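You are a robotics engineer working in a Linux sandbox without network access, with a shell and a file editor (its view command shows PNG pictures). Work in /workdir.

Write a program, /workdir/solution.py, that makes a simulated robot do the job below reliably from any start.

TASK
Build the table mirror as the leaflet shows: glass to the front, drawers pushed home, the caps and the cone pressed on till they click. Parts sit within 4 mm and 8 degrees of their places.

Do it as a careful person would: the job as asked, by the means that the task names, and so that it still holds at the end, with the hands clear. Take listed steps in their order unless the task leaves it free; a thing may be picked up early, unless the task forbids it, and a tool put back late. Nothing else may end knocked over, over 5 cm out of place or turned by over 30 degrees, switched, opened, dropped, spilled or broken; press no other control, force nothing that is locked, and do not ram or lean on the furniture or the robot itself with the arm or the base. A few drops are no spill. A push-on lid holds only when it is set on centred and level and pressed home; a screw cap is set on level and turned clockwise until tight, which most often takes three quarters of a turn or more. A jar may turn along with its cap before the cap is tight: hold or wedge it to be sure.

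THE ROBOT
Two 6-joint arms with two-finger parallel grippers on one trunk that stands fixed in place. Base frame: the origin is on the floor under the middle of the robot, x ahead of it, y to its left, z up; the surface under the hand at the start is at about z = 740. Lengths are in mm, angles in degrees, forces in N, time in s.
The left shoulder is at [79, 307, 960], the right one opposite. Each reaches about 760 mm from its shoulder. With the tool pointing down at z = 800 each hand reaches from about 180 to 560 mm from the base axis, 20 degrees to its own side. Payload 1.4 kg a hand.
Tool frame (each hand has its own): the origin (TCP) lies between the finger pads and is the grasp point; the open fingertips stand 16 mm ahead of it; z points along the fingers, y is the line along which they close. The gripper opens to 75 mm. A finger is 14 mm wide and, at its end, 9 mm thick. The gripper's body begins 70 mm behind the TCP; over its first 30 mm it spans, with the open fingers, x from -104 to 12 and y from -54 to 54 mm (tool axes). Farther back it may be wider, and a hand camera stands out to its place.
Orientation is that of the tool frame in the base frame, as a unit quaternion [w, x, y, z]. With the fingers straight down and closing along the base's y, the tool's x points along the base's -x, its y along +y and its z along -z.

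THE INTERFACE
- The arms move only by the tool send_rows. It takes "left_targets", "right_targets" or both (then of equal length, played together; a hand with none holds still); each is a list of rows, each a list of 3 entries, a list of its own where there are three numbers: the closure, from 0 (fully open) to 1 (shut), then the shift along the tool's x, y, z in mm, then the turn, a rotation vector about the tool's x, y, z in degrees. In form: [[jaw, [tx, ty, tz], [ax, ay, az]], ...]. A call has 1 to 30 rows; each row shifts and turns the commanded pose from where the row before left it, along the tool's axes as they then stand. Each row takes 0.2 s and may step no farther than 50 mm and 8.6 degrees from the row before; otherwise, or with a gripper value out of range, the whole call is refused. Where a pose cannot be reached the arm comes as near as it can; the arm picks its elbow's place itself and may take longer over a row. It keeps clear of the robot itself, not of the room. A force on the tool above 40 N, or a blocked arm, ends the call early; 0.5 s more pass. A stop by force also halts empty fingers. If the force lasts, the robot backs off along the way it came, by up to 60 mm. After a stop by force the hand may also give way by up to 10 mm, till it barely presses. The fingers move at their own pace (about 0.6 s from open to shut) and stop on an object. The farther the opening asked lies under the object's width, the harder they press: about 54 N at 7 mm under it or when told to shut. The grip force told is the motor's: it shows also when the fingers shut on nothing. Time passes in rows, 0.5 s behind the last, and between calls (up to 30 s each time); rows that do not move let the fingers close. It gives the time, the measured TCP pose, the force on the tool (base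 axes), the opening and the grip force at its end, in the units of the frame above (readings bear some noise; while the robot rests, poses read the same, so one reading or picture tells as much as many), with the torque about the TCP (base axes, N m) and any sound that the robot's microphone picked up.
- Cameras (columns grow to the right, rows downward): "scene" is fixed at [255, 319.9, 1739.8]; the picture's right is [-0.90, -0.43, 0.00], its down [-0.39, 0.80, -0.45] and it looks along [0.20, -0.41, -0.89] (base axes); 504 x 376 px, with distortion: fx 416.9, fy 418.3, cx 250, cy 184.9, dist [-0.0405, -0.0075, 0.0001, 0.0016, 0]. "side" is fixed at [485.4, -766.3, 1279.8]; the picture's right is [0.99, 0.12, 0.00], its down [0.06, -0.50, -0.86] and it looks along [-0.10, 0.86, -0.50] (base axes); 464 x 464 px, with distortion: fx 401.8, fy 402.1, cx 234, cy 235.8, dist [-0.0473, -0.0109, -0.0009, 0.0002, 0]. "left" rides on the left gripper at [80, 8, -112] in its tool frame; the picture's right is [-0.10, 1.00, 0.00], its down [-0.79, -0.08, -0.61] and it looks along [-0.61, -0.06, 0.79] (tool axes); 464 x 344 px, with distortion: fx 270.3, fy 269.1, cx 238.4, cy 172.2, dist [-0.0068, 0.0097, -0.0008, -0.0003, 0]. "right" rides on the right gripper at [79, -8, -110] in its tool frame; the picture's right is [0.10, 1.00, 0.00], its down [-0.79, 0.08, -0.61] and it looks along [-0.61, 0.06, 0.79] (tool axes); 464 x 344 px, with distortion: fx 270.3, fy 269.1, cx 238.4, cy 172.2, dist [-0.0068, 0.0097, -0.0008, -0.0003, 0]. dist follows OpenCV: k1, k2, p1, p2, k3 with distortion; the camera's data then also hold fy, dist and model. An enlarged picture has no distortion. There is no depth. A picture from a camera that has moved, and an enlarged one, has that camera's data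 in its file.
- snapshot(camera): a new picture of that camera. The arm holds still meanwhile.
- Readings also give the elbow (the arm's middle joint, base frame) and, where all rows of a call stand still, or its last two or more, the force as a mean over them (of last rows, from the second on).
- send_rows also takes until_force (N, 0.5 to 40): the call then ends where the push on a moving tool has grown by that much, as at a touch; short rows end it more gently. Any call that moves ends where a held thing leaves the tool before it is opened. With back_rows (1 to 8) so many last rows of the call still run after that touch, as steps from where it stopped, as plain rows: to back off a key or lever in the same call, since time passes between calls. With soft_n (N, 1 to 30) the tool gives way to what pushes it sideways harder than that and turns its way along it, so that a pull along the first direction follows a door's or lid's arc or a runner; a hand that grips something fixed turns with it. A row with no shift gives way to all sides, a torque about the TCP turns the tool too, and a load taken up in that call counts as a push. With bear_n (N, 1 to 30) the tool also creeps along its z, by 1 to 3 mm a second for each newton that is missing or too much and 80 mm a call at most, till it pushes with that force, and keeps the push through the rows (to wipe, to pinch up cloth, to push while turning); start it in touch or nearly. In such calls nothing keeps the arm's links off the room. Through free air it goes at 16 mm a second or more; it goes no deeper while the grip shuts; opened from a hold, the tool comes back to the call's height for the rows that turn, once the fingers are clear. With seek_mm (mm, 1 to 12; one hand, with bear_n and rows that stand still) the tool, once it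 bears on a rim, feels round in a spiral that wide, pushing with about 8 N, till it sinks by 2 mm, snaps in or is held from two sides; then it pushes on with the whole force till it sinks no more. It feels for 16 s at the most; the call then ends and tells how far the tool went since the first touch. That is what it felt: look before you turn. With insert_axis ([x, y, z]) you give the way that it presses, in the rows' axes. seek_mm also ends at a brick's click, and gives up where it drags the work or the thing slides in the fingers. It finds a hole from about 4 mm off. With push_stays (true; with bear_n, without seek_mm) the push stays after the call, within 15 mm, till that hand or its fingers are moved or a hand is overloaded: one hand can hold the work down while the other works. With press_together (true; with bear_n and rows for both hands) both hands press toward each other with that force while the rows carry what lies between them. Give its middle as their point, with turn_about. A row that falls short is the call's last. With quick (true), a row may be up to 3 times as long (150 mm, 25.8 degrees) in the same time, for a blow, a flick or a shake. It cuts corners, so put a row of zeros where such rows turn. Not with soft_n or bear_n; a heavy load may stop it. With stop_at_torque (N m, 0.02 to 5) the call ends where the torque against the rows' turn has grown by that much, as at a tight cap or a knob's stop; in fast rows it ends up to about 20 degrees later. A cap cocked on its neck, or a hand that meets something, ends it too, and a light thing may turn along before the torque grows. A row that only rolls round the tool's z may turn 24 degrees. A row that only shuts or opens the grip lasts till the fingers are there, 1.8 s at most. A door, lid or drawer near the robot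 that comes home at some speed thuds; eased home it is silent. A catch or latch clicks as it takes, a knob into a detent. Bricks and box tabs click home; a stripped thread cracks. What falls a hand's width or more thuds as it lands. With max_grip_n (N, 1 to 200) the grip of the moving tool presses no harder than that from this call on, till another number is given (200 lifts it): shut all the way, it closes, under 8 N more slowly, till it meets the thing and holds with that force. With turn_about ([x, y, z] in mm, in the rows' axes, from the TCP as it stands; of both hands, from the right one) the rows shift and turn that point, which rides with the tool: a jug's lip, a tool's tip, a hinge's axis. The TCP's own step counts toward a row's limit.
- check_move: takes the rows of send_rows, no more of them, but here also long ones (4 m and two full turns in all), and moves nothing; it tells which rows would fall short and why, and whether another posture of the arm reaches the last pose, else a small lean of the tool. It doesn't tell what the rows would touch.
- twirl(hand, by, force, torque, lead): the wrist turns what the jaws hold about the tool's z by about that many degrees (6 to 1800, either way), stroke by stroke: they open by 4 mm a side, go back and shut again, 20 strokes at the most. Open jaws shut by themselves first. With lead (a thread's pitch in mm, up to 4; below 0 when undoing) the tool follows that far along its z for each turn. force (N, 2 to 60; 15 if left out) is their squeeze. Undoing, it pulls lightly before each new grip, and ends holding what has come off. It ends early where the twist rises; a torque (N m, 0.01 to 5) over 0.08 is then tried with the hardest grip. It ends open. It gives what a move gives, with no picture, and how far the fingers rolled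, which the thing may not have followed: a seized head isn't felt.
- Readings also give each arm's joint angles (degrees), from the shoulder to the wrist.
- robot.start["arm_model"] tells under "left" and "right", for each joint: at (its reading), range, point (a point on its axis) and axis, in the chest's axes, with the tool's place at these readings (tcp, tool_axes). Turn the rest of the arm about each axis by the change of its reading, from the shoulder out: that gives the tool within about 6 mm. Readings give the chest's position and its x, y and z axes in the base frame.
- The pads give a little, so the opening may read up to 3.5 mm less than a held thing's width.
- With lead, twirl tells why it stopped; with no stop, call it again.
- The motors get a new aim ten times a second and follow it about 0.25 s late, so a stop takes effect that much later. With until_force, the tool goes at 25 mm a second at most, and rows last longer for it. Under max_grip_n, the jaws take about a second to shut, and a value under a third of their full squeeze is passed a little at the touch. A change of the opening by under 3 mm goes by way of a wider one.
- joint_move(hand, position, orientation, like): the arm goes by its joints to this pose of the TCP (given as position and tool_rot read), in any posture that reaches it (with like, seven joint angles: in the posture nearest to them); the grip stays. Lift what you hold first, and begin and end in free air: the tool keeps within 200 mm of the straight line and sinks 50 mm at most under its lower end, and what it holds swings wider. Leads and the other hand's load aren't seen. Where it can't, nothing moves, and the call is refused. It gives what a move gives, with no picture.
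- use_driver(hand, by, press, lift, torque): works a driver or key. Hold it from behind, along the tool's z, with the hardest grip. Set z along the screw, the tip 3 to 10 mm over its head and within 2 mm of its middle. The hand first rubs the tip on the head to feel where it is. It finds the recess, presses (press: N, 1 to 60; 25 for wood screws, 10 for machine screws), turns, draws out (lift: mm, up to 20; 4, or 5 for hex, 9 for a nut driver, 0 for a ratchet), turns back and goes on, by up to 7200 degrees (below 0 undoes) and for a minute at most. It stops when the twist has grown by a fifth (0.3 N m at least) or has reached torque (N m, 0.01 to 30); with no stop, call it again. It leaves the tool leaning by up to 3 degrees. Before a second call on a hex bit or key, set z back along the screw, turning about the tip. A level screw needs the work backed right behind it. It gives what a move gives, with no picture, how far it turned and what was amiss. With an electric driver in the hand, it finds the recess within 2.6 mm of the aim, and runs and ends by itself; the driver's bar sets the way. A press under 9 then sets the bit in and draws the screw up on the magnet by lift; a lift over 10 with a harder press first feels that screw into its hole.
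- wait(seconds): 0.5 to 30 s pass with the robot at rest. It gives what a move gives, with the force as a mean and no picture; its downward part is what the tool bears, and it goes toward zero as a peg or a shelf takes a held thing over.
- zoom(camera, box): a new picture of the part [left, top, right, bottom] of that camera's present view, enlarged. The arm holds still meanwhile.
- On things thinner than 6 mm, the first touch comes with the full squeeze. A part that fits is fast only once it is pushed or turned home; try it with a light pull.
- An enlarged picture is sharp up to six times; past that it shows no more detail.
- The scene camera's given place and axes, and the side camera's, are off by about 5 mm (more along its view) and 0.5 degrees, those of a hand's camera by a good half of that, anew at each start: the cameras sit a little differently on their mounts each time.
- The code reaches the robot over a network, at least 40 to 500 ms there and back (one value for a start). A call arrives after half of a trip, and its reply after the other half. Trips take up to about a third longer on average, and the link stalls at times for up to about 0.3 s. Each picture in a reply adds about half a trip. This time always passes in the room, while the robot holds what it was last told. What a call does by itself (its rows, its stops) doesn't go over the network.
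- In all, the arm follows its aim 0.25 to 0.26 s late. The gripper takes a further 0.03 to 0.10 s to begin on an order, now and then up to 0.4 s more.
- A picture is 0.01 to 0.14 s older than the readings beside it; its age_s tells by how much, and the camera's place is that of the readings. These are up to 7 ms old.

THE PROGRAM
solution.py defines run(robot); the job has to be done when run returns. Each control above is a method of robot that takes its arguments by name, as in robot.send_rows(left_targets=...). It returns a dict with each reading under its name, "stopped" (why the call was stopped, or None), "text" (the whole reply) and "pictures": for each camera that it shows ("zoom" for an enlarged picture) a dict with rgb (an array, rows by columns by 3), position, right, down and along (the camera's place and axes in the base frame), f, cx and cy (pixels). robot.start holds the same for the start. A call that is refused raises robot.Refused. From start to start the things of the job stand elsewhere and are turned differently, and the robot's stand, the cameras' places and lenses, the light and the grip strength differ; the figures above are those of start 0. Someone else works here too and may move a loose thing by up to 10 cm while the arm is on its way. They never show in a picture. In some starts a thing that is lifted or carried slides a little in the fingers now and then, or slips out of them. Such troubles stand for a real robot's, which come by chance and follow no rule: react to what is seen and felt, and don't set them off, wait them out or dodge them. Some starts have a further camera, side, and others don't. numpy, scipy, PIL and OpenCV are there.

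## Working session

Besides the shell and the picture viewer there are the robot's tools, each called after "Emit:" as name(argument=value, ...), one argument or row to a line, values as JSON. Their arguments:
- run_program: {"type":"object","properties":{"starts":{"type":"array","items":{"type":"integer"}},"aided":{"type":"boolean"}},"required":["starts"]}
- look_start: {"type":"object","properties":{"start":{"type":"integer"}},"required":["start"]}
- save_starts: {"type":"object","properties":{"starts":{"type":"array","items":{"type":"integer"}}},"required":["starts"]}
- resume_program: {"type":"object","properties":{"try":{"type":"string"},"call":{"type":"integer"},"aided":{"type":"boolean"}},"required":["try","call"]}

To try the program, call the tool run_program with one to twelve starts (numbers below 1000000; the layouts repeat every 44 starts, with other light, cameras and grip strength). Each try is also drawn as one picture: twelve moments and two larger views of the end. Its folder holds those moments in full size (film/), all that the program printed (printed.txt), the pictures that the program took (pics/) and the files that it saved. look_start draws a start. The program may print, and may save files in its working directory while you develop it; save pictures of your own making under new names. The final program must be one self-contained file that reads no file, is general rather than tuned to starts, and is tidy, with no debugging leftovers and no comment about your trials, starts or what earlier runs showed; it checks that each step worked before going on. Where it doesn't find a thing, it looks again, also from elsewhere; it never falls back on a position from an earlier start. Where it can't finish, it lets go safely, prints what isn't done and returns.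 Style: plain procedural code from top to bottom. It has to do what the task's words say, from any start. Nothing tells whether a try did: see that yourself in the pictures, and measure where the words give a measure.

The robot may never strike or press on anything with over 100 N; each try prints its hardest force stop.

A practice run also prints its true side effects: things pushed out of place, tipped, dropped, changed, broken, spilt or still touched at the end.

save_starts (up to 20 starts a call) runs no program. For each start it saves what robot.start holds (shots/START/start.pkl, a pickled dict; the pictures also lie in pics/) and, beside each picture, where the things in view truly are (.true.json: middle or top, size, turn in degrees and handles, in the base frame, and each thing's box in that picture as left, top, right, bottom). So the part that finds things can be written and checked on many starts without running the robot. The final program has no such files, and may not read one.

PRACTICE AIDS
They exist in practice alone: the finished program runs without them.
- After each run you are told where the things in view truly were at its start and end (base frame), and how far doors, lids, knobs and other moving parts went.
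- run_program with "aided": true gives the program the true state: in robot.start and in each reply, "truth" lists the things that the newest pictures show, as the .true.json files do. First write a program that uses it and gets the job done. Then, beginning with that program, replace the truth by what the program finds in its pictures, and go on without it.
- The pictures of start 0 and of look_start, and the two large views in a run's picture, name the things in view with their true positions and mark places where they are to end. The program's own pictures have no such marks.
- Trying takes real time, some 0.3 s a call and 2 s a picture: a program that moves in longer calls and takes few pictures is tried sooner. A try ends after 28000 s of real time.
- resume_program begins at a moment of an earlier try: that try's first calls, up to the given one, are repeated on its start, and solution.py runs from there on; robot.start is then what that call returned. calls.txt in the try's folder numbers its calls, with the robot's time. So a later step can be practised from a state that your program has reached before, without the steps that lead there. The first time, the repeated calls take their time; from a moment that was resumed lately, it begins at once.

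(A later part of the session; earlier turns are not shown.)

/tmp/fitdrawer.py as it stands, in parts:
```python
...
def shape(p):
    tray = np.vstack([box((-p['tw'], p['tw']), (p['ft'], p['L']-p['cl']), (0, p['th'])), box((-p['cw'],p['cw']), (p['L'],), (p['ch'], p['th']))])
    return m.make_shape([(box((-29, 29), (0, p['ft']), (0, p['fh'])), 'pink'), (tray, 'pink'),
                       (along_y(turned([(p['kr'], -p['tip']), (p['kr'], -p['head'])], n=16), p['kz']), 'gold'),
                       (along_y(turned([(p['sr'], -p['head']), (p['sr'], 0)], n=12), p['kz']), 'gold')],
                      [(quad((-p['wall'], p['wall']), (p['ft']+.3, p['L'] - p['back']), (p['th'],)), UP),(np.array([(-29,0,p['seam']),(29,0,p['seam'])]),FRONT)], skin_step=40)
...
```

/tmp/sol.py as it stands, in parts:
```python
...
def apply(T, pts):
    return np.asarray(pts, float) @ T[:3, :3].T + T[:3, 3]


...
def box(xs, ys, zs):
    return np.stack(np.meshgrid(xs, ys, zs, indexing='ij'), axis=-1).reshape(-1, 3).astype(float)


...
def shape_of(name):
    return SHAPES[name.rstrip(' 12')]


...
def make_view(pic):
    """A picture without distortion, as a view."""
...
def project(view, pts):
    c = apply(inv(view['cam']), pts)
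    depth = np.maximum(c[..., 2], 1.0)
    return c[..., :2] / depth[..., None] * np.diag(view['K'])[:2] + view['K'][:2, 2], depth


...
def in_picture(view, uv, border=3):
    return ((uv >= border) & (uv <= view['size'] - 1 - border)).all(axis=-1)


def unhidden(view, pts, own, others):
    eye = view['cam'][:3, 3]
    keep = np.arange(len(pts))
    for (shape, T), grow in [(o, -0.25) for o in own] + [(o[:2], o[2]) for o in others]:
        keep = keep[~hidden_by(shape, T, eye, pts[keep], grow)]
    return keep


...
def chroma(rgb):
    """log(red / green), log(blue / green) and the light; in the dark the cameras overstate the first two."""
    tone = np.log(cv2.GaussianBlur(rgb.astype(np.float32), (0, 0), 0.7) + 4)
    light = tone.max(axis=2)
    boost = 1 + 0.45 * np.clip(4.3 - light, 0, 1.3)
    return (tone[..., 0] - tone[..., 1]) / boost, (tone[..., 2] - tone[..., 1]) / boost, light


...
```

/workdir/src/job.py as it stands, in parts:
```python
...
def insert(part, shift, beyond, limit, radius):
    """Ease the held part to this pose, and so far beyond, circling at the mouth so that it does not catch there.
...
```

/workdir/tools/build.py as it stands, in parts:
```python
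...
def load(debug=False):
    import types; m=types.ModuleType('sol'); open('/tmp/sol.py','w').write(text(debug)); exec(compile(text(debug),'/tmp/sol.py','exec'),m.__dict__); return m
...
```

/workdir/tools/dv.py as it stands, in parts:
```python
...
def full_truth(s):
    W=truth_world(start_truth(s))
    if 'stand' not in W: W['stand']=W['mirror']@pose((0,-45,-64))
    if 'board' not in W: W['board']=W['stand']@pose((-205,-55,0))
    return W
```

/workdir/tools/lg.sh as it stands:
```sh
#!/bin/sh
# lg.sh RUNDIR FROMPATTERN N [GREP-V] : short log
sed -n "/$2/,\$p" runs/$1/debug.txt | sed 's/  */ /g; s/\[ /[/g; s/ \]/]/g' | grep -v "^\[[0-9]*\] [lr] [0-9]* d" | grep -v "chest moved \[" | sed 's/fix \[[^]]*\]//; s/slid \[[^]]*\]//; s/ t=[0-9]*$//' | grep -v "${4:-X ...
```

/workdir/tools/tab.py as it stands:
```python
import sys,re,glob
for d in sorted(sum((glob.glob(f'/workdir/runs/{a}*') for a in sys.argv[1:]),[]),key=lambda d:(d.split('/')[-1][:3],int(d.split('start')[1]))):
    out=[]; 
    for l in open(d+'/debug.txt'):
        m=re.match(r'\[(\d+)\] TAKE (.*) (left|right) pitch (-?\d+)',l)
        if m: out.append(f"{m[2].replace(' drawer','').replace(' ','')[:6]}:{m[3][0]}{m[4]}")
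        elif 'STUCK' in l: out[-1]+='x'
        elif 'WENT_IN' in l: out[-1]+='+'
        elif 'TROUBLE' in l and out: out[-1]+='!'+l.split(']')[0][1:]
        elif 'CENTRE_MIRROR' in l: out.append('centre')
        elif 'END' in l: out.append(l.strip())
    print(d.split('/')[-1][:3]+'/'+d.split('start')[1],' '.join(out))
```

Emit:
run_program(
  starts=[58,60,61,62,46,55,54,19],
  aided=true,
)

```text
start 58: the program ran to its end; ended at 821 s after 545 calls; force stops 0; side effects: none; picture: runs/027_start58/film.png
truly, at the start (base frame, mm): cream drawer chest middle [495.0, -69.0, 785.0], turned 29.0 degrees; green mini drawer middle [413.0, 198.0, 765.0], turned -89.0 degrees; pink mini drawer middle [559.0, 210.0, 765.0], turned 101.0 degrees; purple mini drawer middle [414.0, 108.0, 765.0], turned -89.0 degrees; gold mirror post middle [500.0, -221.0, 805.0], turned -89.0 degrees; gold mirror post middle [500.0, -301.0, 805.0], turned -89.0 degrees; round pink mirror middle [590.0, -260.0, 812.0], turned -89.0 degrees; blue earring dish middle [642.0, 111.0, 754.0], turned 60.0 degrees; white post cap middle [399.0, -197.0, 759.0], turned -89.0 degrees; white post cap middle [400.0, -257.0, 759.0], turned -89.0 degrees; yellow ring cone middle [401.0, -317.0, 773.0], turned -89.0 degrees; white washing basket middle [575.0, 390.0, 785.0], turned 180.0 degrees; lilac t-shirt middle [598.0, 398.0, 788.0]; folded lilac t-shirt middle [519.0, -584.0, 769.0], turned -89.0 degrees; folded lilac t-shirt middle [536.0, -579.0, 749.0], turned -91.0 degrees
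truly, at the end (base frame, mm): cream drawer chest middle [453.0, -63.0, 785.0], turned -90.0 degrees; green mini drawer middle [446.0, 2.0, 777.0], turned -89.0 degrees; pink mini drawer middle [445.0, -62.0, 777.0], turned -89.0 degrees; purple mini drawer middle [446.0, -127.0, 777.0], turned -89.0 degrees; gold mirror post middle [478.0, 11.0, 853.0], turned -90.0 degrees; gold mirror post middle [479.0, -137.0, 853.0], turned 90.0 degrees; round pink mirror middle [479.0, -64.0, 885.0], turned -90.0 degrees; blue earring dish middle [433.0, -24.0, 808.0], turned 60.0 degrees; white post cap middle [479.0, -137.0, 910.0], turned -90.0 degrees; white post cap middle [478.0, 11.0, 910.0], turned -14.0 degrees; yellow ring cone middle [431.0, -113.0, 825.0], turned -165.0 degrees
The mirror is built.

start 60: the program ran to its end; ended at 679 s after 349 calls; force stops 0; side effects: none; picture: runs/027_start60/film.png
truly, at the start (base frame, mm): cream drawer chest middle [307.0, 34.0, 785.0], turned 1.0 degrees; green mini drawer middle [242.0, 265.0, 765.0], turned -90.0 degrees; pink mini drawer middle [389.0, 264.0, 765.0], turned -90.0 degrees; purple mini drawer middle [237.0, 162.0, 765.0], turned 19.0 degrees; gold mirror post middle [322.0, -156.0, 805.0], turned -90.0 degrees; gold mirror post middle [322.0, -236.0, 805.0], turned -90.0 degrees; round pink mirror middle [412.0, -196.0, 812.0], turned -90.0 degrees; blue earring dish middle [462.0, -41.0, 756.0], turned -94.0 degrees; white post cap middle [223.0, -130.0, 759.0], turned -90.0 degrees; white post cap middle [222.0, -190.0, 759.0], turned -90.0 degrees; yellow ring cone middle [222.0, -250.0, 773.0], turned -90.0 degrees; wooden parts stand middle [367.0, -196.0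, 781.0], turned -90.0 degrees; green felt board middle [313.0, 9.0, 744.0], turned -90.0 degrees; table mirror leaflet middle [633.0, 14.0, 873.0], turned -82.0 degrees; folded lilac t-shirt middle [369.0, -484.0, 769.0], turned -89.0 degrees; folded lilac t-shirt middle [386.0, -479.0, 749.0], turned -91.0 degrees
truly, at the end (base frame, mm): cream drawer chest middle [357.0, 7.0, 785.0], turned -137.0 degrees; green mini drawer middle [398.0, 55.0, 777.0], turned 43.0 degrees; pink mini drawer middle [389.0, 264.0, 765.0], turned -90.0 degrees; purple mini drawer middle [237.0, 162.0, 765.0], turned 19.0 degrees; gold mirror post middle [323.0, -156.0, 805.0], turned -90.0 degrees; gold mirror post middle [322.0, -236.0, 805.0], turned -90.0 degrees; round pink mirror middle [412.0, -196.0, 812.0], turned -90.0 degrees; blue earring dish middle [462.0, -41.0, 756.0], turned -94.0 degrees; white post cap middle [223.0, -130.0, 759.0], turned -90.0 degrees; white post cap middle [222.0, -190.0, 759.0], turned -90.0 degrees; yellow ring cone middle [222.0, -250.0, 773.0], turned -90.0 degrees; folded lilac t-shirt middle [369.0, -484.0, 769.0], turned -89.0 degrees; folded lilac t-shirt middle [386.0, -479.0, 749.0], turned -91.0 degrees; wooden parts stand middle [367.0, -196.0, 781.0], turned -90.0 degrees; white washing basket middle [425.0, 490.0, 785.0], turned -180.0 degrees; lilac t-shirt middle [447.0, 498.0, 788.0]
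Trouble: not well seated: green drawer
Trouble: not found: green drawer
Trouble: not found: green drawer
Trouble: the green drawer is not where it seemed to be
Trouble: not found: green drawer
Not done: mirror, post 1, post 2, green drawer, pink drawer, purple drawer, dish, cone, cap 1, cap 2

start 61: the program ran to its end; ended at 37 s after 26 calls; force stops 0; side effects: none; picture: runs/027_start61/film.png
truly, at the start (base frame, mm): cream drawer chest middle [533.0, 34.0, 785.0], turned -83.0 degrees; green mini drawer middle [387.0, 224.0, 765.0], turned -59.0 degrees; pink mini drawer middle [538.0, 214.0, 765.0], turned -90.0 degrees; purple mini drawer middle [391.0, 123.0, 765.0], turned -90.0 degrees; gold mirror post middle [474.0, -207.0, 805.0], turned -90.0 degrees; gold mirror post middle [474.0, -287.0, 805.0], turned -90.0 degrees; round pink mirror middle [564.0, -246.0, 812.0], turned -90.0 degrees; blue earring dish middle [388.0, -18.0, 756.0], turned -113.0 degrees; white post cap middle [374.0, -182.0, 759.0], turned -90.0 degrees; white post cap middle [374.0, -242.0, 759.0], turned -90.0 degrees; yellow ring cone middle [374.0, -302.0, 773.0], turned -90.0 degrees; wooden parts stand middle [519.0, -246.0, 781.0], turned -90.0 degrees; green felt board middle [464.0, -42.0, 744.0], turned -90.0 degrees; folded lilac t-shirt middle [519.0, -534.0, 769.0], turned -89.0 degrees; folded lilac t-shirt middle [536.0, -529.0, 749.0], turned -91.0 degrees
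truly, at the end (base frame, mm): cream drawer chest middle [533.0, 34.0, 785.0], turned -83.0 degrees; green mini drawer middle [387.0, 224.0, 765.0], turned -59.0 degrees; pink mini drawer middle [538.0, 214.0, 765.0], turned -90.0 degrees; purple mini drawer middle [391.0, 123.0, 765.0], turned -90.0 degrees; gold mirror post middle [474.0, -207.0, 805.0], turned -90.0 degrees; gold mirror post middle [474.0, -287.0, 805.0], turned -90.0 degrees; round pink mirror middle [564.0, -246.0, 812.0], turned -90.0 degrees; blue earring dish middle [388.0, -18.0, 756.0], turned -113.0 degrees; white post cap middle [374.0, -182.0, 759.0], turned -90.0 degrees; white post cap middle [374.0, -242.0, 759.0], turned -90.0 degrees; yellow ring cone middle [374.0, -302.0, 773.0], turned -90.0 degrees
Trouble: the felt board is not found
Trouble: the felt board is not found
Trouble: the felt board is not found
Trouble: the felt board is not found
Trouble: the felt board is not found
Trouble: the felt board is not found
Trouble: the felt board is not found
Not done: mirror, post 1, post 2, green drawer, pink drawer, purple drawer, dish, cone, cap 1, cap 2

start 62: the program ran to its end; ended at 756 s after 492 calls; force stops 0; side effects: none; picture: runs/027_start62/film.png
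truly, at the start (base frame, mm): cream drawer chest middle [428.0, -80.0, 785.0], turned -54.0 degrees; green mini drawer middle [393.0, 172.0, 765.0], turned -89.0 degrees; pink mini drawer middle [546.0, 190.0, 765.0], turned -96.0 degrees; purple mini drawer middle [394.0, 82.0, 765.0], turned -89.0 degrees; gold mirror post middle [479.0, -247.0, 805.0], turned -89.0 degrees; gold mirror post middle [480.0, -327.0, 805.0], turned -89.0 degrees; round pink mirror middle [569.0, -286.0, 812.0], turned -89.0 degrees; blue earring dish middle [612.0, -48.0, 756.0], turned -14.0 degrees; white post cap middle [379.0, -223.0, 759.0], turned -89.0 degrees; white post cap middle [379.0, -283.0, 759.0], turned -89.0 degrees; yellow ring cone middle [380.0, -343.0, 773.0], turned -89.0 degrees; green felt board middle [467.0, -82.0, 744.0], turned -89.0 degrees; folded lilac t-shirt middle [519.0, -584.0, 769.0], turned -89.0 degrees; folded lilac t-shirt middle [536.0, -579.0, 749.0], turned -91.0 degrees
truly, at the end (base frame, mm): cream drawer chest middle [445.0, -100.0, 785.0], turned -129.0 degrees; green mini drawer middle [480.0, -46.0, 777.0], turned -130.0 degrees; pink mini drawer middle [440.0, -95.0, 777.0], turned -131.0 degrees; purple mini drawer middle [399.0, -144.0, 777.0], turned -129.0 degrees; gold mirror post middle [418.0, -174.0, 853.0], turned -129.0 degrees; gold mirror post middle [512.0, -59.0, 853.0], turned 51.0 degrees; round pink mirror middle [466.0, -116.0, 885.0], turned -129.0 degrees; blue earring dish middle [456.0, -57.0, 808.0], turned -9.0 degrees; white post cap middle [419.0, -174.0, 910.0], turned -99.0 degrees; white post cap middle [512.0, -59.0, 910.0], turned -69.0 degrees; yellow ring cone middle [396.0, -125.0, 825.0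], turned 155.0 degrees
Trouble: the dish lies too far out for this grip
The mirror is built.

start 46: the program ran to its end; ended at 829 s after 496 calls; force stops 0; side effects: none; picture: runs/027_start46/film.png
truly, at the start (base frame, mm): cream drawer chest middle [433.0, 42.0, 785.0], turned 171.0 degrees; green mini drawer middle [422.0, 273.0, 765.0], turned -93.0 degrees; pink mini drawer middle [569.0, 265.0, 765.0], turned -93.0 degrees; purple mini drawer middle [417.0, 184.0, 765.0], turned -93.0 degrees; gold mirror post middle [480.0, -151.0, 805.0], turned -93.0 degrees; gold mirror post middle [475.0, -231.0, 805.0], turned -93.0 degrees; round pink mirror middle [568.0, -196.0, 812.0], turned -93.0 degrees; blue earring dish middle [701.0, 305.0, 748.0], turned -9.0 degrees; white post cap middle [363.0, -130.0, 759.0], turned 160.0 degrees; white post cap middle [378.0, -180.0, 759.0], turned -93.0 degrees; yellow ring cone middle [375.0, -240.0, 773.0], turned -93.0 degrees; wooden parts stand middle [523.0, -193.0, 781.0], turned -93.0 degrees; green felt board middle [480.0, 15.0, 744.0], turned -93.0 degrees; white washing basket middle [575.0, 490.0, 785.0], turned 180.0 degrees; lilac t-shirt middle [598.0, 498.0, 788.0]; folded lilac t-shirt middle [519.0, -484.0, 769.0], turned -89.0 degrees
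truly, at the end (base frame, mm): cream drawer chest middle [469.0, 10.0, 785.0], turned -93.0 degrees; green mini drawer middle [466.0, 75.0, 777.0], turned -93.0 degrees; pink mini drawer middle [460.0, 9.0, 777.0], turned -93.0 degrees; purple mini drawer middle [459.0, -53.0, 777.0], turned -93.0 degrees; gold mirror post middle [491.0, -66.0, 853.0], turned -93.0 degrees; gold mirror post middle [499.0, 82.0, 853.0], turned -93.0 degrees; round pink mirror middle [495.0, 10.0, 885.0], turned -93.0 degrees; blue earring dish middle [453.0, 50.0, 808.0], turned -26.0 degrees; white post cap middle [491.0, -66.0, 910.0], turned 126.0 degrees; white post cap middle [499.0, 82.0, 910.0], turned -81.0 degrees; yellow ring cone middle [444.0, -39.0, 825.0], turned -156.0 degrees; folded lilac t-shirt middle [519.0, -484.0, 769.0], turned -89.0 degrees
The mirror is built.

start 55: the program ran to its end; ended at 964 s after 485 calls; force stops 0; side effects: none; picture: runs/027_start55/film.png
truly, at the start (base frame, mm): cream drawer chest middle [458.0, 1.0, 785.0], turned 71.0 degrees; green mini drawer middle [468.0, 243.0, 765.0], turned -92.0 degrees; pink mini drawer middle [615.0, 238.0, 765.0], turned -92.0 degrees; purple mini drawer middle [465.0, 153.0, 765.0], turned -92.0 degrees; gold mirror post middle [535.0, -180.0, 805.0], turned -92.0 degrees; gold mirror post middle [532.0, -260.0, 805.0], turned -92.0 degrees; round pink mirror middle [624.0, -223.0, 812.0], turned -92.0 degrees; blue earring dish middle [602.0, -46.0, 756.0], turned 106.0 degrees; white post cap middle [436.0, -151.0, 759.0], turned -92.0 degrees; white post cap middle [453.0, -202.0, 759.0], turned 73.0 degrees; yellow ring cone middle [451.0, -289.0, 773.0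], turned 0.0 degrees; wooden parts stand middle [579.0, -221.0, 781.0], turned -92.0 degrees; green felt board middle [531.0, -15.0, 744.0], turned -92.0 degrees
truly, at the end (base frame, mm): cream drawer chest middle [470.0, -19.0, 785.0], turned -92.0 degrees; green mini drawer middle [466.0, 45.0, 777.0], turned -93.0 degrees; pink mini drawer middle [464.0, -18.0, 777.0], turned -92.0 degrees; purple mini drawer middle [462.0, -83.0, 777.0], turned -92.0 degrees; gold mirror post middle [494.0, -95.0, 854.0], turned -92.0 degrees; gold mirror post middle [499.0, 54.0, 853.0], turned -92.0 degrees; round pink mirror middle [497.0, -20.0, 885.0], turned -92.0 degrees; blue earring dish middle [453.0, 22.0, 808.0], turned 46.0 degrees; white post cap middle [494.0, -96.0, 910.0], turned -109.0 degrees; white post cap middle [499.0, 54.0, 910.0], turned 132.0 degrees; yellow ring cone middle [447.0, -68.0, 825.0], turned -92.0 degrees
Trouble: the chest is not seen where it was
The mirror is built.

start 54: the program ran to its end; ended at 834 s after 560 calls; force stops 0; side effects: none; picture: runs/027_start54/film.png
truly, at the start (base frame, mm): cream drawer chest middle [581.0, 146.0, 785.0], turned 60.0 degrees; green mini drawer middle [409.0, 332.0, 765.0], turned 65.0 degrees; pink mini drawer middle [560.0, 315.0, 765.0], turned -90.0 degrees; purple mini drawer middle [413.0, 225.0, 765.0], turned -90.0 degrees; gold mirror post middle [495.0, -105.0, 805.0], turned -90.0 degrees; gold mirror post middle [495.0, -185.0, 805.0], turned -90.0 degrees; round pink mirror middle [585.0, -145.0, 812.0], turned -90.0 degrees; blue earring dish middle [433.0, -30.0, 756.0], turned -95.0 degrees; white post cap middle [395.0, -80.0, 759.0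], turned -90.0 degrees; white post cap middle [397.0, -150.0, 759.0], turned -102.0 degrees; yellow ring cone middle [395.0, -200.0, 773.0], turned -90.0 degrees; green felt board middle [485.0, 60.0, 744.0], turned -90.0 degrees; wooden parts stand middle [540.0, -145.0, 781.0], turned -90.0 degrees; folded lilac t-shirt middle [519.0, -434.0, 769.0], turned -89.0 degrees; folded lilac t-shirt middle [536.0, -429.0, 749.0], turned -91.0 degrees
truly, at the end (base frame, mm): cream drawer chest middle [474.0, 52.0, 785.0], turned -90.0 degrees; green mini drawer middle [466.0, 115.0, 777.0], turned -90.0 degrees; pink mini drawer middle [466.0, 52.0, 777.0], turned -89.0 degrees; purple mini drawer middle [467.0, -11.0, 777.0], turned -90.0 degrees; gold mirror post middle [500.0, 126.0, 853.0], turned -90.0 degrees; gold mirror post middle [499.0, -22.0, 853.0], turned -90.0 degrees; round pink mirror middle [499.0, 54.0, 885.0], turned -90.0 degrees; blue earring dish middle [454.0, 91.0, 808.0], turned -99.0 degrees; white post cap middle [499.0, -21.0, 910.0], turned -60.0 degrees; white post cap middle [500.0, 126.0, 910.0], turned -112.0 degrees; yellow ring cone middle [452.0, 2.0, 825.0], turned -166.0 degrees; folded lilac t-shirt middle [519.0, -434.0, 769.0], turned -89.0 degrees
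Trouble: the mirror lies too far out for this grip
Trouble: not well seated: mirror
The mirror is built.

start 19: the program ran to its end; ended at 1085 s after 726 calls; force stops 0; side effects: none; picture: runs/027_start19/film.png
truly, at the start (base frame, mm): cream drawer chest middle [345.0, 7.0, 785.0], turned 39.0 degrees; green mini drawer middle [313.0, 265.0, 765.0], turned -90.0 degrees; pink mini drawer middle [479.0, 276.0, 765.0], turned 99.0 degrees; purple mini drawer middle [313.0, 175.0, 765.0], turned -90.0 degrees; gold mirror post middle [395.0, -155.0, 805.0], turned -90.0 degrees; gold mirror post middle [395.0, -235.0, 805.0], turned -90.0 degrees; round pink mirror middle [485.0, -195.0, 812.0], turned -90.0 degrees; blue earring dish middle [515.0, 186.0, 756.0], turned -113.0 degrees; white post cap middle [295.0, -130.0, 759.0], turned -90.0 degrees; white post cap middle [295.0, -190.0, 759.0], turned -90.0 degrees; yellow ring cone middle [309.0, -241.0, 773.0], turned -55.0 degrees; green felt board middle [385.0, 10.0, 744.0], turned -90.0 degrees; folded lilac t-shirt middle [419.0, -484.0, 769.0], turned -89.0 degrees; folded lilac t-shirt middle [436.0, -479.0, 749.0], turned -91.0 degrees; wooden parts stand middle [440.0, -195.0, 781.0], turned -90.0 degrees
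truly, at the end (base frame, mm): cream drawer chest middle [459.0, 31.0, 785.0], turned -90.0 degrees; green mini drawer middle [452.0, 94.0, 777.0], turned -90.0 degrees; pink mini drawer middle [453.0, 30.0, 777.0], turned -90.0 degrees; purple mini drawer middle [453.0, -33.0, 777.0], turned -90.0 degrees; gold mirror post middle [485.0, 106.0, 853.0], turned -90.0 degrees; gold mirror post middle [486.0, -43.0, 853.0], turned -90.0 degrees; round pink mirror middle [486.0, 29.0, 885.0], turned -90.0 degrees; blue earring dish middle [440.0, 71.0, 808.0], turned 172.0 degrees; white post cap middle [486.0, -43.0, 910.0], turned -60.0 degrees; white post cap middle [485.0, 106.0, 910.0], turned -45.0 degrees; yellow ring cone middle [438.0, -19.0, 825.0], turned -7.0 degrees; folded lilac t-shirt middle [419.0, -484.0, 769.0], turned -89.0 degrees; folded lilac t-shirt middle [436.0, -479.0, 749.0], turned -91.0 degrees; white washing basket middle [475.0, 490.0, 785.0], turned -180.0 degrees; wooden parts stand middle [440.0, -195.0, 781.0], turned -90.0 degrees; lilac t-shirt middle [497.0, 498.0, 788.0]
Trouble: the cone has left the fingers
Trouble: the mirror does not go into its seat
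The mirror is built.
```

```bash
cd /workdir; python3 tools/tab.py 027; sh tools/lg.sh 027_start60 SURVEY 70; ls runs/027_start61/pics | head
```

```text
027/19 chest:r24 pink:l30 pink:r30+ green:l15 green:l24+ purple:l15 purple:r30+ cone:r12!270 cone:r12+ dish:l12+ post2:l36+ post1:r24+ mirror:r45xxxxxxxx!599 mirror:r45+ cap1:r22+ cap2:l22+ [726] END t=1795 cpu=161
027/46 chest:r12 pink:l30+ green:l30+ purple:l30+ cone:r12+ dish:l44+ post1:r48+ post2:r24+ mirror:r45+ cap1:r22+ cap2:l30+ [496] END t=1340 cpu=108
027/54 dish:l12 chest:l-12 purple:l30+ green:l15 green:l24+ pink:l30+ cone:r12+ dish:l12+ post2:l48+ post1:r24+ mirror:r45!389 mirror:r56+!443 centre mirror:l45 cap2:r30x+ cap1:l22x+ [560] END t=1364 cpu=114
027/55 chest:l12!35 chest:l24 chest:l12 pink:l36+ green:l30+ purple:l30+ cone:r12+ dish:r37+ post1:r36+ post2:r24+ mirror:r45x+ cap2:r44+ cap1:r37+ [485] END t=1447 cpu=108
027/58 chest:r24 purple:r24+ green:l18+ pink:l15 pink:r30+ cone:r12+ dish:l32 dish:l12+ post1:r24+ post2:r24+ mirror:r30xxxx+ cap2:r37+ cap1:r30+ [545] END t=1415 cpu=120
027/60 chest:r12 green:l0 green:l30xxxxxx+!222!254!286!300!332 [349] END t=1006 cpu=112
027/61 [26] END t=54 cpu=7
027/62 chest:r12 purple:l24+ green:l30x+ pink:l30+ cone:r12+ dish:l44!243 dish:l44+ post1:r24+ post2:r24+ mirror:r15x+ cap1:r37+ cap2:r22x+ [492] END t=1264 cpu=112
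[4] SURVEY
[11] SEEK chest 1 0.58(0.66,0.83,253) 0.28(0.39,0.60,244) 0.27(0.37,0.61,244) 0.20(0.33,0.43,264) 0.19(0.32,0.41,308) at [324.2 38.8 789.6] up [0. 0. 1.] t0 true [([307.0
[11] SEEK green drawer 1 0.38(0.62,0.45,134) 0.35(0.57,0.44,128) 0.38(0.42,0.86,102) 0.22(0.38,0.39,132) 0.24(0.37,0.49,115) at [269.9 269.4 765.] up [0. 0. 1.] t0 true [
[11] SEEK pink drawer 1 0.66(0.75,0.83,119) 0.57(0.77,0.63,120) 0.64(0.73,0.83,120) 0.22(0.37,0.41,120) 0.19(0.33,0.40,124) at [404.7 271.1 764.6] up [0. -0. 1.] t0 true 
[11] SEEK purple drawer 1 0.51(0.65,0.70,124) 0.43(0.67,0.48,136) 0.44(0.67,0.50,136) 0.24(0.43,0.38,133) 0.20(0.35,0.41,130) at [253. 163.7 765.4] up [0. -0. 1.] t1 true
[11] SEEK stand 1 0.53(0.65,0.73,270) 0.52(0.64,0.73,273) 0.21(0.30,0.60,266) 0.18(0.28,0.50,266) 0.10(0.13,0.60,260) at [387.9 -194.2 780.3] up [0. -0. 1.] t0 true [([36
[11] SEEK mirror 1 0.75(0.81,0.89,118) at [434. -194.3 811.1] up [-0. -0. 1.] t1 true [([412.0, -196.0, 812.0], 0)]
[11] SEEK post 1 1 0.65(0.71,0.88,37) 0.66(0.73,0.85,30) at [342.6 -235.6 804.6] up [-0. 0. 1.] t2 true [([322.0, -156.0, 805.0], 0), ([322.0, -236.0, 805.0], 0)]
[11] SEEK post 2 1 0.66(0.73,0.85,30) at [343.1 -155.1 804.6] up [-0.1 0. 1.] t4 true [([322.0, -156.0, 805.0], 0), ([322.0, -236.0, 805.0], 0)]
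[11] SEEK dish 1 0.65(0.75,0.82,43) 0.17(0.29,0.40,34) 0.24(0.61,0.14,39) 0.15(0.43,0.07,22) 0.26(0.66,0.14,6) at [483.1 -37.1 753.8] up [0. 0. 1.] t1 true [([462.0, -41.
[11] SEEK cone 1 0.70(0.81,0.80,18) 0.20(0.34,0.43,10) 0.33(0.64,0.30,7) 0.22(0.34,0.49,12) 0.04(0.06,0.49,10) at [240.8 -250.2 772.5] up [0. -0. 1.] t0 true [([222.0, -2
[11] SEEK cap 1 1 0.66(0.72,0.88,18) 0.56(0.64,0.83,19) 0.22(0.22,0.99,16) 0.27(0.29,0.88,16) 0.33(0.34,0.98,16) at [240.1 -129. 758.7] up [0. -0. 1.] t0 true [([223.0, -
[11] SEEK cap 2 1 0.56(0.64,0.83,19) 0.22(0.22,0.99,16) 0.27(0.29,0.88,16) 0.33(0.34,0.98,16) 0.13(0.19,0.52,10) at [240.2 -189.6 758.7] up [0. -0. 1.] t0 true [([223.0, 
[11] STOCK missing [] chest est [324.2 38.8 785.] y1.3 t0.0 true [307.0, 34.0, 785.0] y1.0 t0
[11] CALIBRATE left
[15] LOOK l board found  m 561/786
[19] LOOK l board found  m 391/558
[21] LOOK l board found  m 505/683
[21] CALIBRATE right
[27] LOOK r board found  m 489/735
[31] LOOK r board found  m 423/696
[33] LOOK r board found  m 516/821
[33] NEXT_STEP
[33] SET_CHEST
[33] TAKE chest right pitch 12 w 22.4 cost 18.2
[36] LOOK r chest found  m 597/770 0.75(0.79,0.93,245)
[38] LOOK r chest found  m 306/442
[41] PUT_DOWN
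[41] APPROACH
[44] LOOK r board found  m 297/416 0.75(0.77,0.95,186) 0.75(0.78,0.95,187)
[44] held chest  est [368.3 4.3 856.5] y-136.9 t2.3 true [351.0, 1.0, 854.0] y-137.0 t3
[45] LINE_UP
[47] LOOK r board found  m 493/675 0.78(0.80,0.96,457) 0.78(0.80,0.96,458)
[47] held chest  est [377.4 12. 811.5] y-137.8 t0.5 true [360.0, 9.0, 810.0] y-138.0 t1
[48] lag [0.9 -0. -2.7]
[48] LET_GO
[53] LOOK r chest found  m 1094/1493 0.73(0.75,0.97,261)
[53] NEXT_STEP
[53] BRING green drawer
[53] TAKE green drawer left pitch 0 w 58 cost 6.8
[57] LOOK l green drawer found  m 804/1140 0.57(0.77,0.62,182)
[57] green drawer moved MUCH [-2.5 -2.2 1.3 0.1 0. 1.2] inchest [-123.4 -237.1 1.2] r[-0. -0. -131.1] err [-5.4 6.6 1.3] ttilt 0
[59] LOOK l green drawer found  m 438/561
[59] green drawer moved [0.7 -0.5 0.2 0. 0. -0.] inchest [-123.5 -236.2 1.4] r[-0. -0.1 -131.1] err [-5.5 7.4 1.4] ttilt 0
[62] PUT_DOWN
[62] APPROACH
[64] LOOK l board found  m 264/349 0.51(0.74,0.55,234) 0.51(0.74,0.55,233)
[64] held green drawer  inchest [-97.7 -125.5 70.8] r[-0.3 0.4 -70.5] err [-11.2 -3.7 0.5] ttilt 0
[65] LINE_UP
[67] LOOK l board found  m 625/776 0.58(0.81,0.60,549) 0.58(0.81,0.60,549)
[67] held green drawer  inchest [-96.4 -122.7 25.5] r[-0.1 -0.1 -70.2] err [-11.4 -3.6 0.5] ttilt 1
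[68] lag [-1.1 -1.1 -2.9]
[68] LET_GO
[73] LOOK l green drawer found  m 983/1261 0.59(0.80,0.63,186)
[73] green drawer moved [0.7 0. 1.6 0.3 -0.3 -0.1] inchest [-97.2 -122.7 1.3] r[-0.3 0.3 -70.3] err [-12.1 -3.7 1.1] ttilt 0
[73] TAKE green drawer left pitch 30 w 58 cost 4.1
[77] LOOK l green drawer found  m 758/1267 0.34(0.51,0.54,170)
[77] green drawer moved MUCH [-2.1 -2.3 -0.3 -0.2 -0.1 -0.] inchest [-94.1 -122.4 0.9] r[-0.1 0.3 -70.3] err [-9. -3.4 0.7] ttilt 0
[79] LOOK l green drawer found  m 357/593
[79] green drawer moved [-0.5 -0.5 0. -0.1 0.1 0.1] inchest [-93.4 -122.4 0.8] r[0. 0.2 -70.2] err [-8.3 -3.4 0.8] ttilt 0
[82] APPROACH
[85] LOOK r chest found  m 384/592 0.71(0.81,0.83,186)
[86] LOOK l chest found  m 304/421 0.33(0.46,0.59,193) 0.37(0.52,0.59,194)
[86] held green drawer  inchest [-62.8 -158.8 60.9] r[-0.5 -0.5 -0.6] err [1.2 -13.2 1.6] ttilt 1
[87] LINE_UP
[88] LOOK r chest found  m 387/609 0.70(0.80,0.82,186)
[90] LOOK l chest found  m 606/850 0.49(0.54,0.88,528) 0.57(0.61,0.90,551)
[90] chest moved MUCH [0.3 2. 0. 0. 0. 0.2] est [376.8 10.4 785.] y-137.5 t0.0 true [359.0, 7.0, 785.0] y-138.0 t0
[90] held green drawer  inchest [-64.5 -151.5 14.7] r[0.6 0. -0.2] err [1.3 -12. 1.1] ttilt 1
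[91] ACROSS r 0.78(0.84,0.89,412) 0.64(0.74,0.81,171) held green drawer by [0.5 -1.7 -1.6 -0.9 -0.2 -0.2] inchest [-64.3 -153.5 14.9] r[-0.2 -0.2 -0.3] err [1.5 -13.7 1.7
000_left.json
000_left.png
000_right.json
000_right.png
000_scene.json
000_scene.png
000_side.json
000_side.png
002_left.json
002_left.png
```

```bash
cd /workdir; ls runs/027_start60/dbg | head -30 | tr '\n' ' '; python3 - <<'EOF'
import cv2,numpy as np
a=cv2.imread('/workdir/runs/027_start60/dbg/0011s.jpg'); b=cv2.imread('/workdir/runs/027_start61/pics/000_scene.png'); c=cv2.imread('/workdir/runs/027_start61/pics/000_side.png')
print(a.shape,b.shape,c.shape)
H=max(x.shape[0] for x in (a,b,c))
cv2.imwrite('/workdir/v/a.png',np.hstack([np.pad(x,((0,H-len(x)),(0,0),(0,0))) for x in (a,b,c)]))
EOF
```

```text
0011s.jpg 0015.jpg 0019.jpg 0021.jpg 0027.jpg 0031.jpg 0033.jpg 0036.jpg 0038.jpg 0044.jpg 0047.jpg 0053.jpg 0057.jpg 0059.jpg 0064.jpg 0067.jpg 0073.jpg 0077.jpg 0079.jpg 0085.jpg 0086.jpg 0088.jpg 0090.jpg 0091.jpg 0093.jpg 0095.jpg 0096.jpg 0099.jpg 0101.jpg 0102.jpg (364, 638, 3) (376, 504, 3) (464, 464, 3)
```

View /workdir/v/a.png

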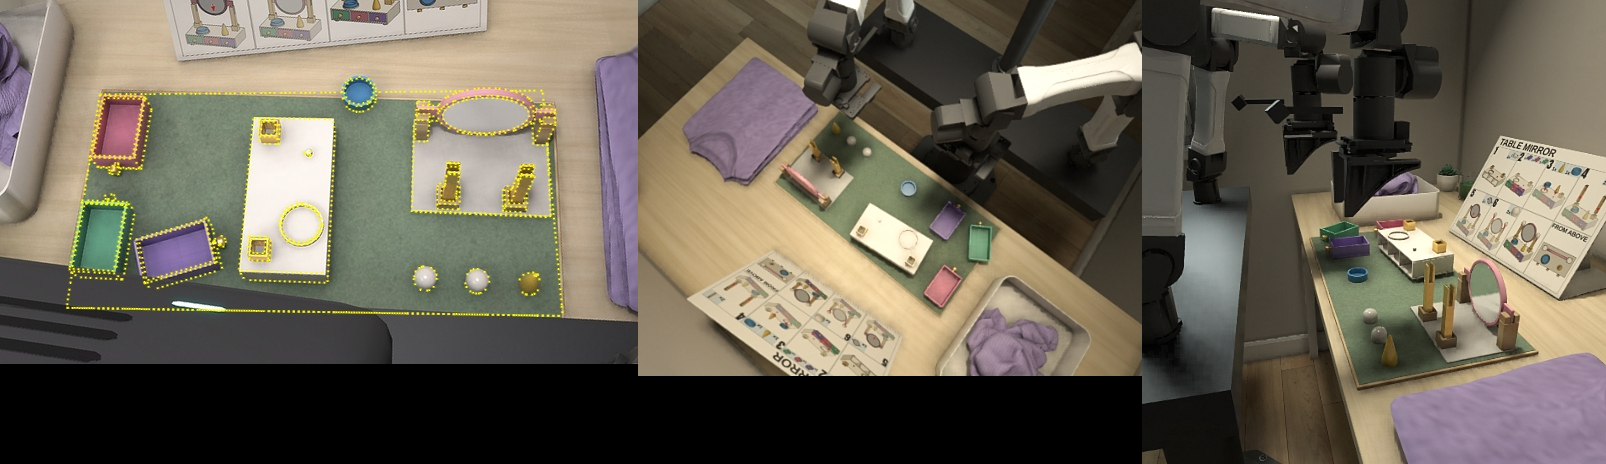

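Emit:
save_starts(
  starts=[44,45,46,47,48,49,50,51,52,53,54,55,56,57,58,59,60,61,62,63],
)

```text
shots/44: start.pkl, pics/000_scene.true.json, pics/000_right.true.json, pics/000_left.true.json, pics/000_side.true.json
shots/45: start.pkl, pics/000_scene.true.json, pics/000_right.true.json, pics/000_left.true.json, pics/000_side.true.json
shots/46: start.pkl, pics/000_scene.true.json, pics/000_right.true.json, pics/000_left.true.json, pics/000_side.true.json
shots/47: start.pkl, pics/000_scene.true.json, pics/000_right.true.json, pics/000_left.true.json, pics/000_side.true.json
shots/48: start.pkl, pics/000_scene.true.json, pics/000_right.true.json, pics/000_left.true.json, pics/000_side.true.json
shots/49: start.pkl, pics/000_scene.true.json, pics/000_right.true.json, pics/000_left.true.json, pics/000_side.true.json
shots/50: start.pkl, pics/000_scene.true.json, pics/000_right.true.json, pics/000_left.true.json, pics/000_side.true.json
shots/51: start.pkl, pics/000_scene.true.json, pics/000_right.true.json, pics/000_left.true.json, pics/000_side.true.json
shots/52: start.pkl, pics/000_scene.true.json, pics/000_right.true.json, pics/000_left.true.json, pics/000_side.true.json
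shots/53: start.pkl, pics/000_scene.true.json, pics/000_right.true.json, pics/000_left.true.json, pics/000_side.true.json
shots/54: start.pkl, pics/000_scene.true.json, pics/000_right.true.json, pics/000_left.true.json, pics/000_side.true.json
shots/55: start.pkl, pics/000_scene.true.json, pics/000_right.true.json, pics/000_left.true.json, pics/000_side.true.json
shots/56: start.pkl, pics/000_scene.true.json, pics/000_right.true.json, pics/000_left.true.json, pics/000_side.true.json
shots/57: start.pkl, pics/000_scene.true.json, pics/000_right.true.json, pics/000_left.true.json, pics/000_side.true.json
shots/58: start.pkl, pics/000_scene.true.json, pics/000_right.true.json, pics/000_left.true.json, pics/000_side.true.json
shots/59: start.pkl, pics/000_scene.true.json, pics/000_right.true.json, pics/000_left.true.json, pics/000_side.true.json
shots/60: start.pkl, pics/000_scene.true.json, pics/000_right.true.json, pics/000_left.true.json, pics/000_side.true.json
shots/61: start.pkl, pics/000_scene.true.json, pics/000_right.true.json, pics/000_left.true.json, pics/000_side.true.json
shots/62: start.pkl, pics/000_scene.true.json, pics/000_right.true.json, pics/000_left.true.json, pics/000_side.true.json
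shots/63: start.pkl, pics/000_scene.true.json, pics/000_right.true.json, pics/000_left.true.json, pics/000_side.true.json
```

Emit:
save_starts(
  starts=[88,89,90,91,92,93,94,95,96,97,98,99,100,101,102,103,104,105,106,107],
)

```text
shots/88: start.pkl, pics/000_scene.true.json, pics/000_right.true.json, pics/000_left.true.json, pics/000_side.true.json
shots/89: start.pkl, pics/000_scene.true.json, pics/000_right.true.json, pics/000_left.true.json, pics/000_side.true.json
shots/90: start.pkl, pics/000_scene.true.json, pics/000_right.true.json, pics/000_left.true.json, pics/000_side.true.json
shots/91: start.pkl, pics/000_scene.true.json, pics/000_right.true.json, pics/000_left.true.json, pics/000_side.true.json
shots/92: start.pkl, pics/000_scene.true.json, pics/000_right.true.json, pics/000_left.true.json, pics/000_side.true.json
shots/93: start.pkl, pics/000_scene.true.json, pics/000_right.true.json, pics/000_left.true.json, pics/000_side.true.json
shots/94: start.pkl, pics/000_scene.true.json, pics/000_right.true.json, pics/000_left.true.json, pics/000_side.true.json
shots/95: start.pkl, pics/000_scene.true.json, pics/000_right.true.json, pics/000_left.true.json, pics/000_side.true.json
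shots/96: start.pkl, pics/000_scene.true.json, pics/000_right.true.json, pics/000_left.true.json, pics/000_side.true.json
shots/97: start.pkl, pics/000_scene.true.json, pics/000_right.true.json, pics/000_left.true.json, pics/000_side.true.json
shots/98: start.pkl, pics/000_scene.true.json, pics/000_right.true.json, pics/000_left.true.json, pics/000_side.true.json
shots/99: start.pkl, pics/000_scene.true.json, pics/000_right.true.json, pics/000_left.true.json, pics/000_side.true.json
shots/100: start.pkl, pics/000_scene.true.json, pics/000_right.true.json, pics/000_left.true.json, pics/000_side.true.json
shots/101: start.pkl, pics/000_scene.true.json, pics/000_right.true.json, pics/000_left.true.json, pics/000_side.true.json
shots/102: start.pkl, pics/000_scene.true.json, pics/000_right.true.json, pics/000_left.true.json, pics/000_side.true.json
shots/103: start.pkl, pics/000_scene.true.json, pics/000_right.true.json, pics/000_left.true.json, pics/000_side.true.json
shots/104: start.pkl, pics/000_scene.true.json, pics/000_right.true.json, pics/000_left.true.json, pics/000_side.true.json
shots/105: start.pkl, pics/000_scene.true.json, pics/000_right.true.json, pics/000_left.true.json, pics/000_side.true.json
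shots/106: start.pkl, pics/000_scene.true.json, pics/000_right.true.json, pics/000_left.true.json, pics/000_side.true.json
shots/107: start.pkl, pics/000_scene.true.json, pics/000_right.true.json, pics/000_left.true.json, pics/000_side.true.json
```

Emit:
save_starts(
  starts=[132,133,134,135,136,137,138,139,140,141,142,143,144,145,146,147,148,149,150,151],
)

```text
shots/132: start.pkl, pics/000_scene.true.json, pics/000_right.true.json, pics/000_left.true.json, pics/000_side.true.json
shots/133: start.pkl, pics/000_scene.true.json, pics/000_right.true.json, pics/000_left.true.json, pics/000_side.true.json
shots/134: start.pkl, pics/000_scene.true.json, pics/000_right.true.json, pics/000_left.true.json, pics/000_side.true.json
shots/135: start.pkl, pics/000_scene.true.json, pics/000_right.true.json, pics/000_left.true.json, pics/000_side.true.json
shots/136: start.pkl, pics/000_scene.true.json, pics/000_right.true.json, pics/000_left.true.json, pics/000_side.true.json
shots/137: start.pkl, pics/000_scene.true.json, pics/000_right.true.json, pics/000_left.true.json, pics/000_side.true.json
shots/138: start.pkl, pics/000_scene.true.json, pics/000_right.true.json, pics/000_left.true.json, pics/000_side.true.json
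shots/139: start.pkl, pics/000_scene.true.json, pics/000_right.true.json, pics/000_left.true.json, pics/000_side.true.json
shots/140: start.pkl, pics/000_scene.true.json, pics/000_right.true.json, pics/000_left.true.json, pics/000_side.true.json
shots/141: start.pkl, pics/000_scene.true.json, pics/000_right.true.json, pics/000_left.true.json, pics/000_side.true.json
shots/142: start.pkl, pics/000_scene.true.json, pics/000_right.true.json, pics/000_left.true.json, pics/000_side.true.json
shots/143: start.pkl, pics/000_scene.true.json, pics/000_right.true.json, pics/000_left.true.json, pics/000_side.true.json
shots/144: start.pkl, pics/000_scene.true.json, pics/000_right.true.json, pics/000_left.true.json, pics/000_side.true.json
shots/145: start.pkl, pics/000_scene.true.json, pics/000_right.true.json, pics/000_left.true.json, pics/000_side.true.json
shots/146: start.pkl, pics/000_scene.true.json, pics/000_right.true.json, pics/000_left.true.json, pics/000_side.true.json
shots/147: start.pkl, pics/000_scene.true.json, pics/000_right.true.json, pics/000_left.true.json, pics/000_side.true.json
shots/148: start.pkl, pics/000_scene.true.json, pics/000_right.true.json, pics/000_left.true.json, pics/000_side.true.json
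shots/149: start.pkl, pics/000_scene.true.json, pics/000_right.true.json, pics/000_left.true.json, pics/000_side.true.json
shots/150: start.pkl, pics/000_scene.true.json, pics/000_right.true.json, pics/000_left.true.json, pics/000_side.true.json
shots/151: start.pkl, pics/000_scene.true.json, pics/000_right.true.json, pics/000_left.true.json, pics/000_side.true.json
```

```bash
cd /workdir; cat tools/dv.py tools/mont.py
```

```text
import sys,pickle,json,glob,time; sys.path.insert(0,'/workdir/src'); sys.path.insert(0,'/workdir/tools')
from see import *
from kin import *
from parts import *
from mont import mont
np.set_printoptions(precision=2,suppress=True,linewidth=200)
def draw(view,things,others=(),scale=1.5,col=(0,255,255),im=None,text=None):
    if im is None: im=cv2.resize(view['rgb'][...,::-1],None,fx=scale,fy=scale,interpolation=cv2.INTER_CUBIC).copy()
    if things:
        pts,way,w,o=outline(view,things,others,spacing=4)
        for p in project(view,pts)[0]:
            q=(p+0.5)*scale-0.5
            cv2.circle(im,(int(q[0]*16),int(q[1]*16)),10,col,-1,cv2.LINE_AA,4)
    if text: cv2.putText(im,text,(3,14),0,0.45,(255,255,255),1)
    return im
def truth_world(things):
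    W={};n={'post':0,'cap':0}
    for t in things:
        nm=t['name']; c=np.array(t['centre'])
        if 'yaw' not in t: continue
        T=pose(c,(0,0,t['yaw']))
        if 'chest' in nm: W['chest']=T@pose((0,0,-37))
        elif 'drawer' in nm: W[nm.split()[0]+' drawer']=T@pose((0,-37.5,-17))
        elif 'cap' in nm: n['cap']+=1; W[f"cap {n['cap']}"]=T@pose((0,0,-11))
        elif 'post' in nm: n['post']+=1; W[f"post {n['post']}"]=T@pose((0,0,-53.5))
        elif 'round' in nm: W['mirror']=T
        elif 'dish' in nm: W['dish']=T@pose((0,0,-8))
        elif 'cone' in nm: W['cone']=T@pose((0,0,-25))
        elif 'stand' in nm: W['stand']=T@pose((0,0,-33))
        elif 'board' in nm: W['board']=T@pose((0,0,4))
    return W
def start_truth(s):
    T={}
    for f in glob.glob(f'/workdir/shots/{s}/pics/*.true.json'):
        for t in json.load(open(f))['things']: T[(t['name'],tuple(t['centre']))]=t
    return list(T.values())
def full_truth(s):
    W=truth_world(start_truth(s))
    if 'stand' not in W: W['stand']=W['mirror']@pose((0,-45,-64))
    if 'board' not in W: W['board']=W['stand']@pose((-205,-55,0))
    return W
import sys, cv2, numpy as np
def mont(files, out, cols=3, scale=1.0, label=True):
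    ims=[cv2.imread(f) if isinstance(f,str) else f for f in files]
    ims=[cv2.resize(i,None,fx=scale,fy=scale,interpolation=cv2.INTER_CUBIC if scale>1 else cv2.INTER_AREA) for i in ims]
    h=max(i.shape[0] for i in ims); w=max(i.shape[1] for i in ims)
    rows=(len(ims)+cols-1)//cols
    M=np.zeros((rows*h,cols*w,3),np.uint8)
    for k,i in enumerate(ims):
        r,c=divmod(k,cols); M[r*h:r*h+i.shape[0],c*w:c*w+i.shape[1]]=i
        if label and isinstance(files[k],str):
            cv2.putText(M,'/'.join(files[k].split('/')[-3::2])[-26:-4],(c*w+3,r*h+12),0,0.4,(0,255,255),1)
    cv2.imwrite(out,M)
if __name__=='__main__':
    mont(sys.argv[4:],sys.argv[1],int(sys.argv[2]),float(sys.argv[3]))
```

```bash
cd /workdir
cat > /tmp/c1.py <<'EOF'
import sys; sys.path.insert(0,'/workdir/tools')
from dv import *
import os
for s in sorted(map(int,os.listdir('/workdir/shots'))):
    S=pickle.load(open(f'/workdir/shots/{s}/start.pkl','rb')); W=full_truth(s); out=f'{s:3d}'
    for cam in ('scene','side','left','right'):
        if cam not in S['pictures']: out+=' |   -'; continue
        v=make_view(S['pictures'][cam])
        pts=apply(W['board'],box(np.linspace(-280,280,60),np.linspace(-130,130,30),(0,)))
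        pts=pts[unhidden(v,pts,[],[(shape_of(n),W[n],6) for n in W if n!='board'])]
        uv=project(v,pts)[0]; u,w=uv[in_picture(v,uv)].round().astype(int).T
        a,b,l=(c[w,u] for c in chroma(v['rgb']))
        ok=(a<0.06)&(l>3.4)&(a+0.3*b<-0.04)
        if ok.sum()<40: out+=' |  few           '; continue
        out+=f' | {np.median(a[ok])+.11:5.2f} {np.median(b[ok])+.16:5.2f} {np.median(l[ok]):.1f}'
    print(out)
EOF
OMP_NUM_THREADS=1 python3 /tmp/c1.py > /tmp/c1.txt; sort -k4 -n /tmp/c1.txt | (head -12; echo ...; tail -8)
```

```text
 61 |  0.04 -0.13 4.8 |  0.02 -0.09 4.9 |  0.01 -0.05 4.8 | -0.02 -0.06 4.7
107 |  0.09 -0.10 4.7 | -0.01 -0.06 4.7 | -0.09  0.00 4.7 | -0.03 -0.01 4.7
  7 |  0.02 -0.07 4.5 |  0.01 -0.07 4.9 | -0.02 -0.03 4.7 | -0.03 -0.04 4.9
 50 |  0.03 -0.07 4.7 |  0.06 -0.10 4.8 |  0.02 -0.07 4.7 |  0.03 -0.06 4.8
 90 |  0.04 -0.07 4.8 |  0.03 -0.05 4.8 |  0.02 -0.02 4.7 |  0.00 -0.05 4.8
 97 |  0.02 -0.07 4.9 | -0.03  0.00 5.0 |  0.00 -0.05 4.7 | -0.00 -0.04 4.8
 13 | -0.02 -0.05 4.8 |  0.05 -0.06 4.7 | -0.01 -0.02 4.6 | -0.02 -0.00 4.8
 59 |  0.07 -0.05 4.8 |  0.01 -0.02 4.8 | -0.02 -0.01 4.8 |  0.05 -0.02 4.8
 93 |  0.02 -0.05 4.7 |  0.05 -0.06 4.8 |  0.04 -0.07 4.8 |  0.02 -0.03 4.8
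138 | -0.01 -0.05 4.9 | -0.00 -0.05 4.8 |  0.02 -0.05 4.8 |  0.01 -0.05 4.6
149 |  0.00 -0.05 4.7 | -0.06 -0.03 4.9 |  0.01 -0.06 4.8 | -0.06 -0.04 4.8
 45 | -0.02 -0.04 4.7 |  0.05 -0.08 4.7 | -0.02 -0.03 4.6 |  0.01 -0.05 4.7
...
```

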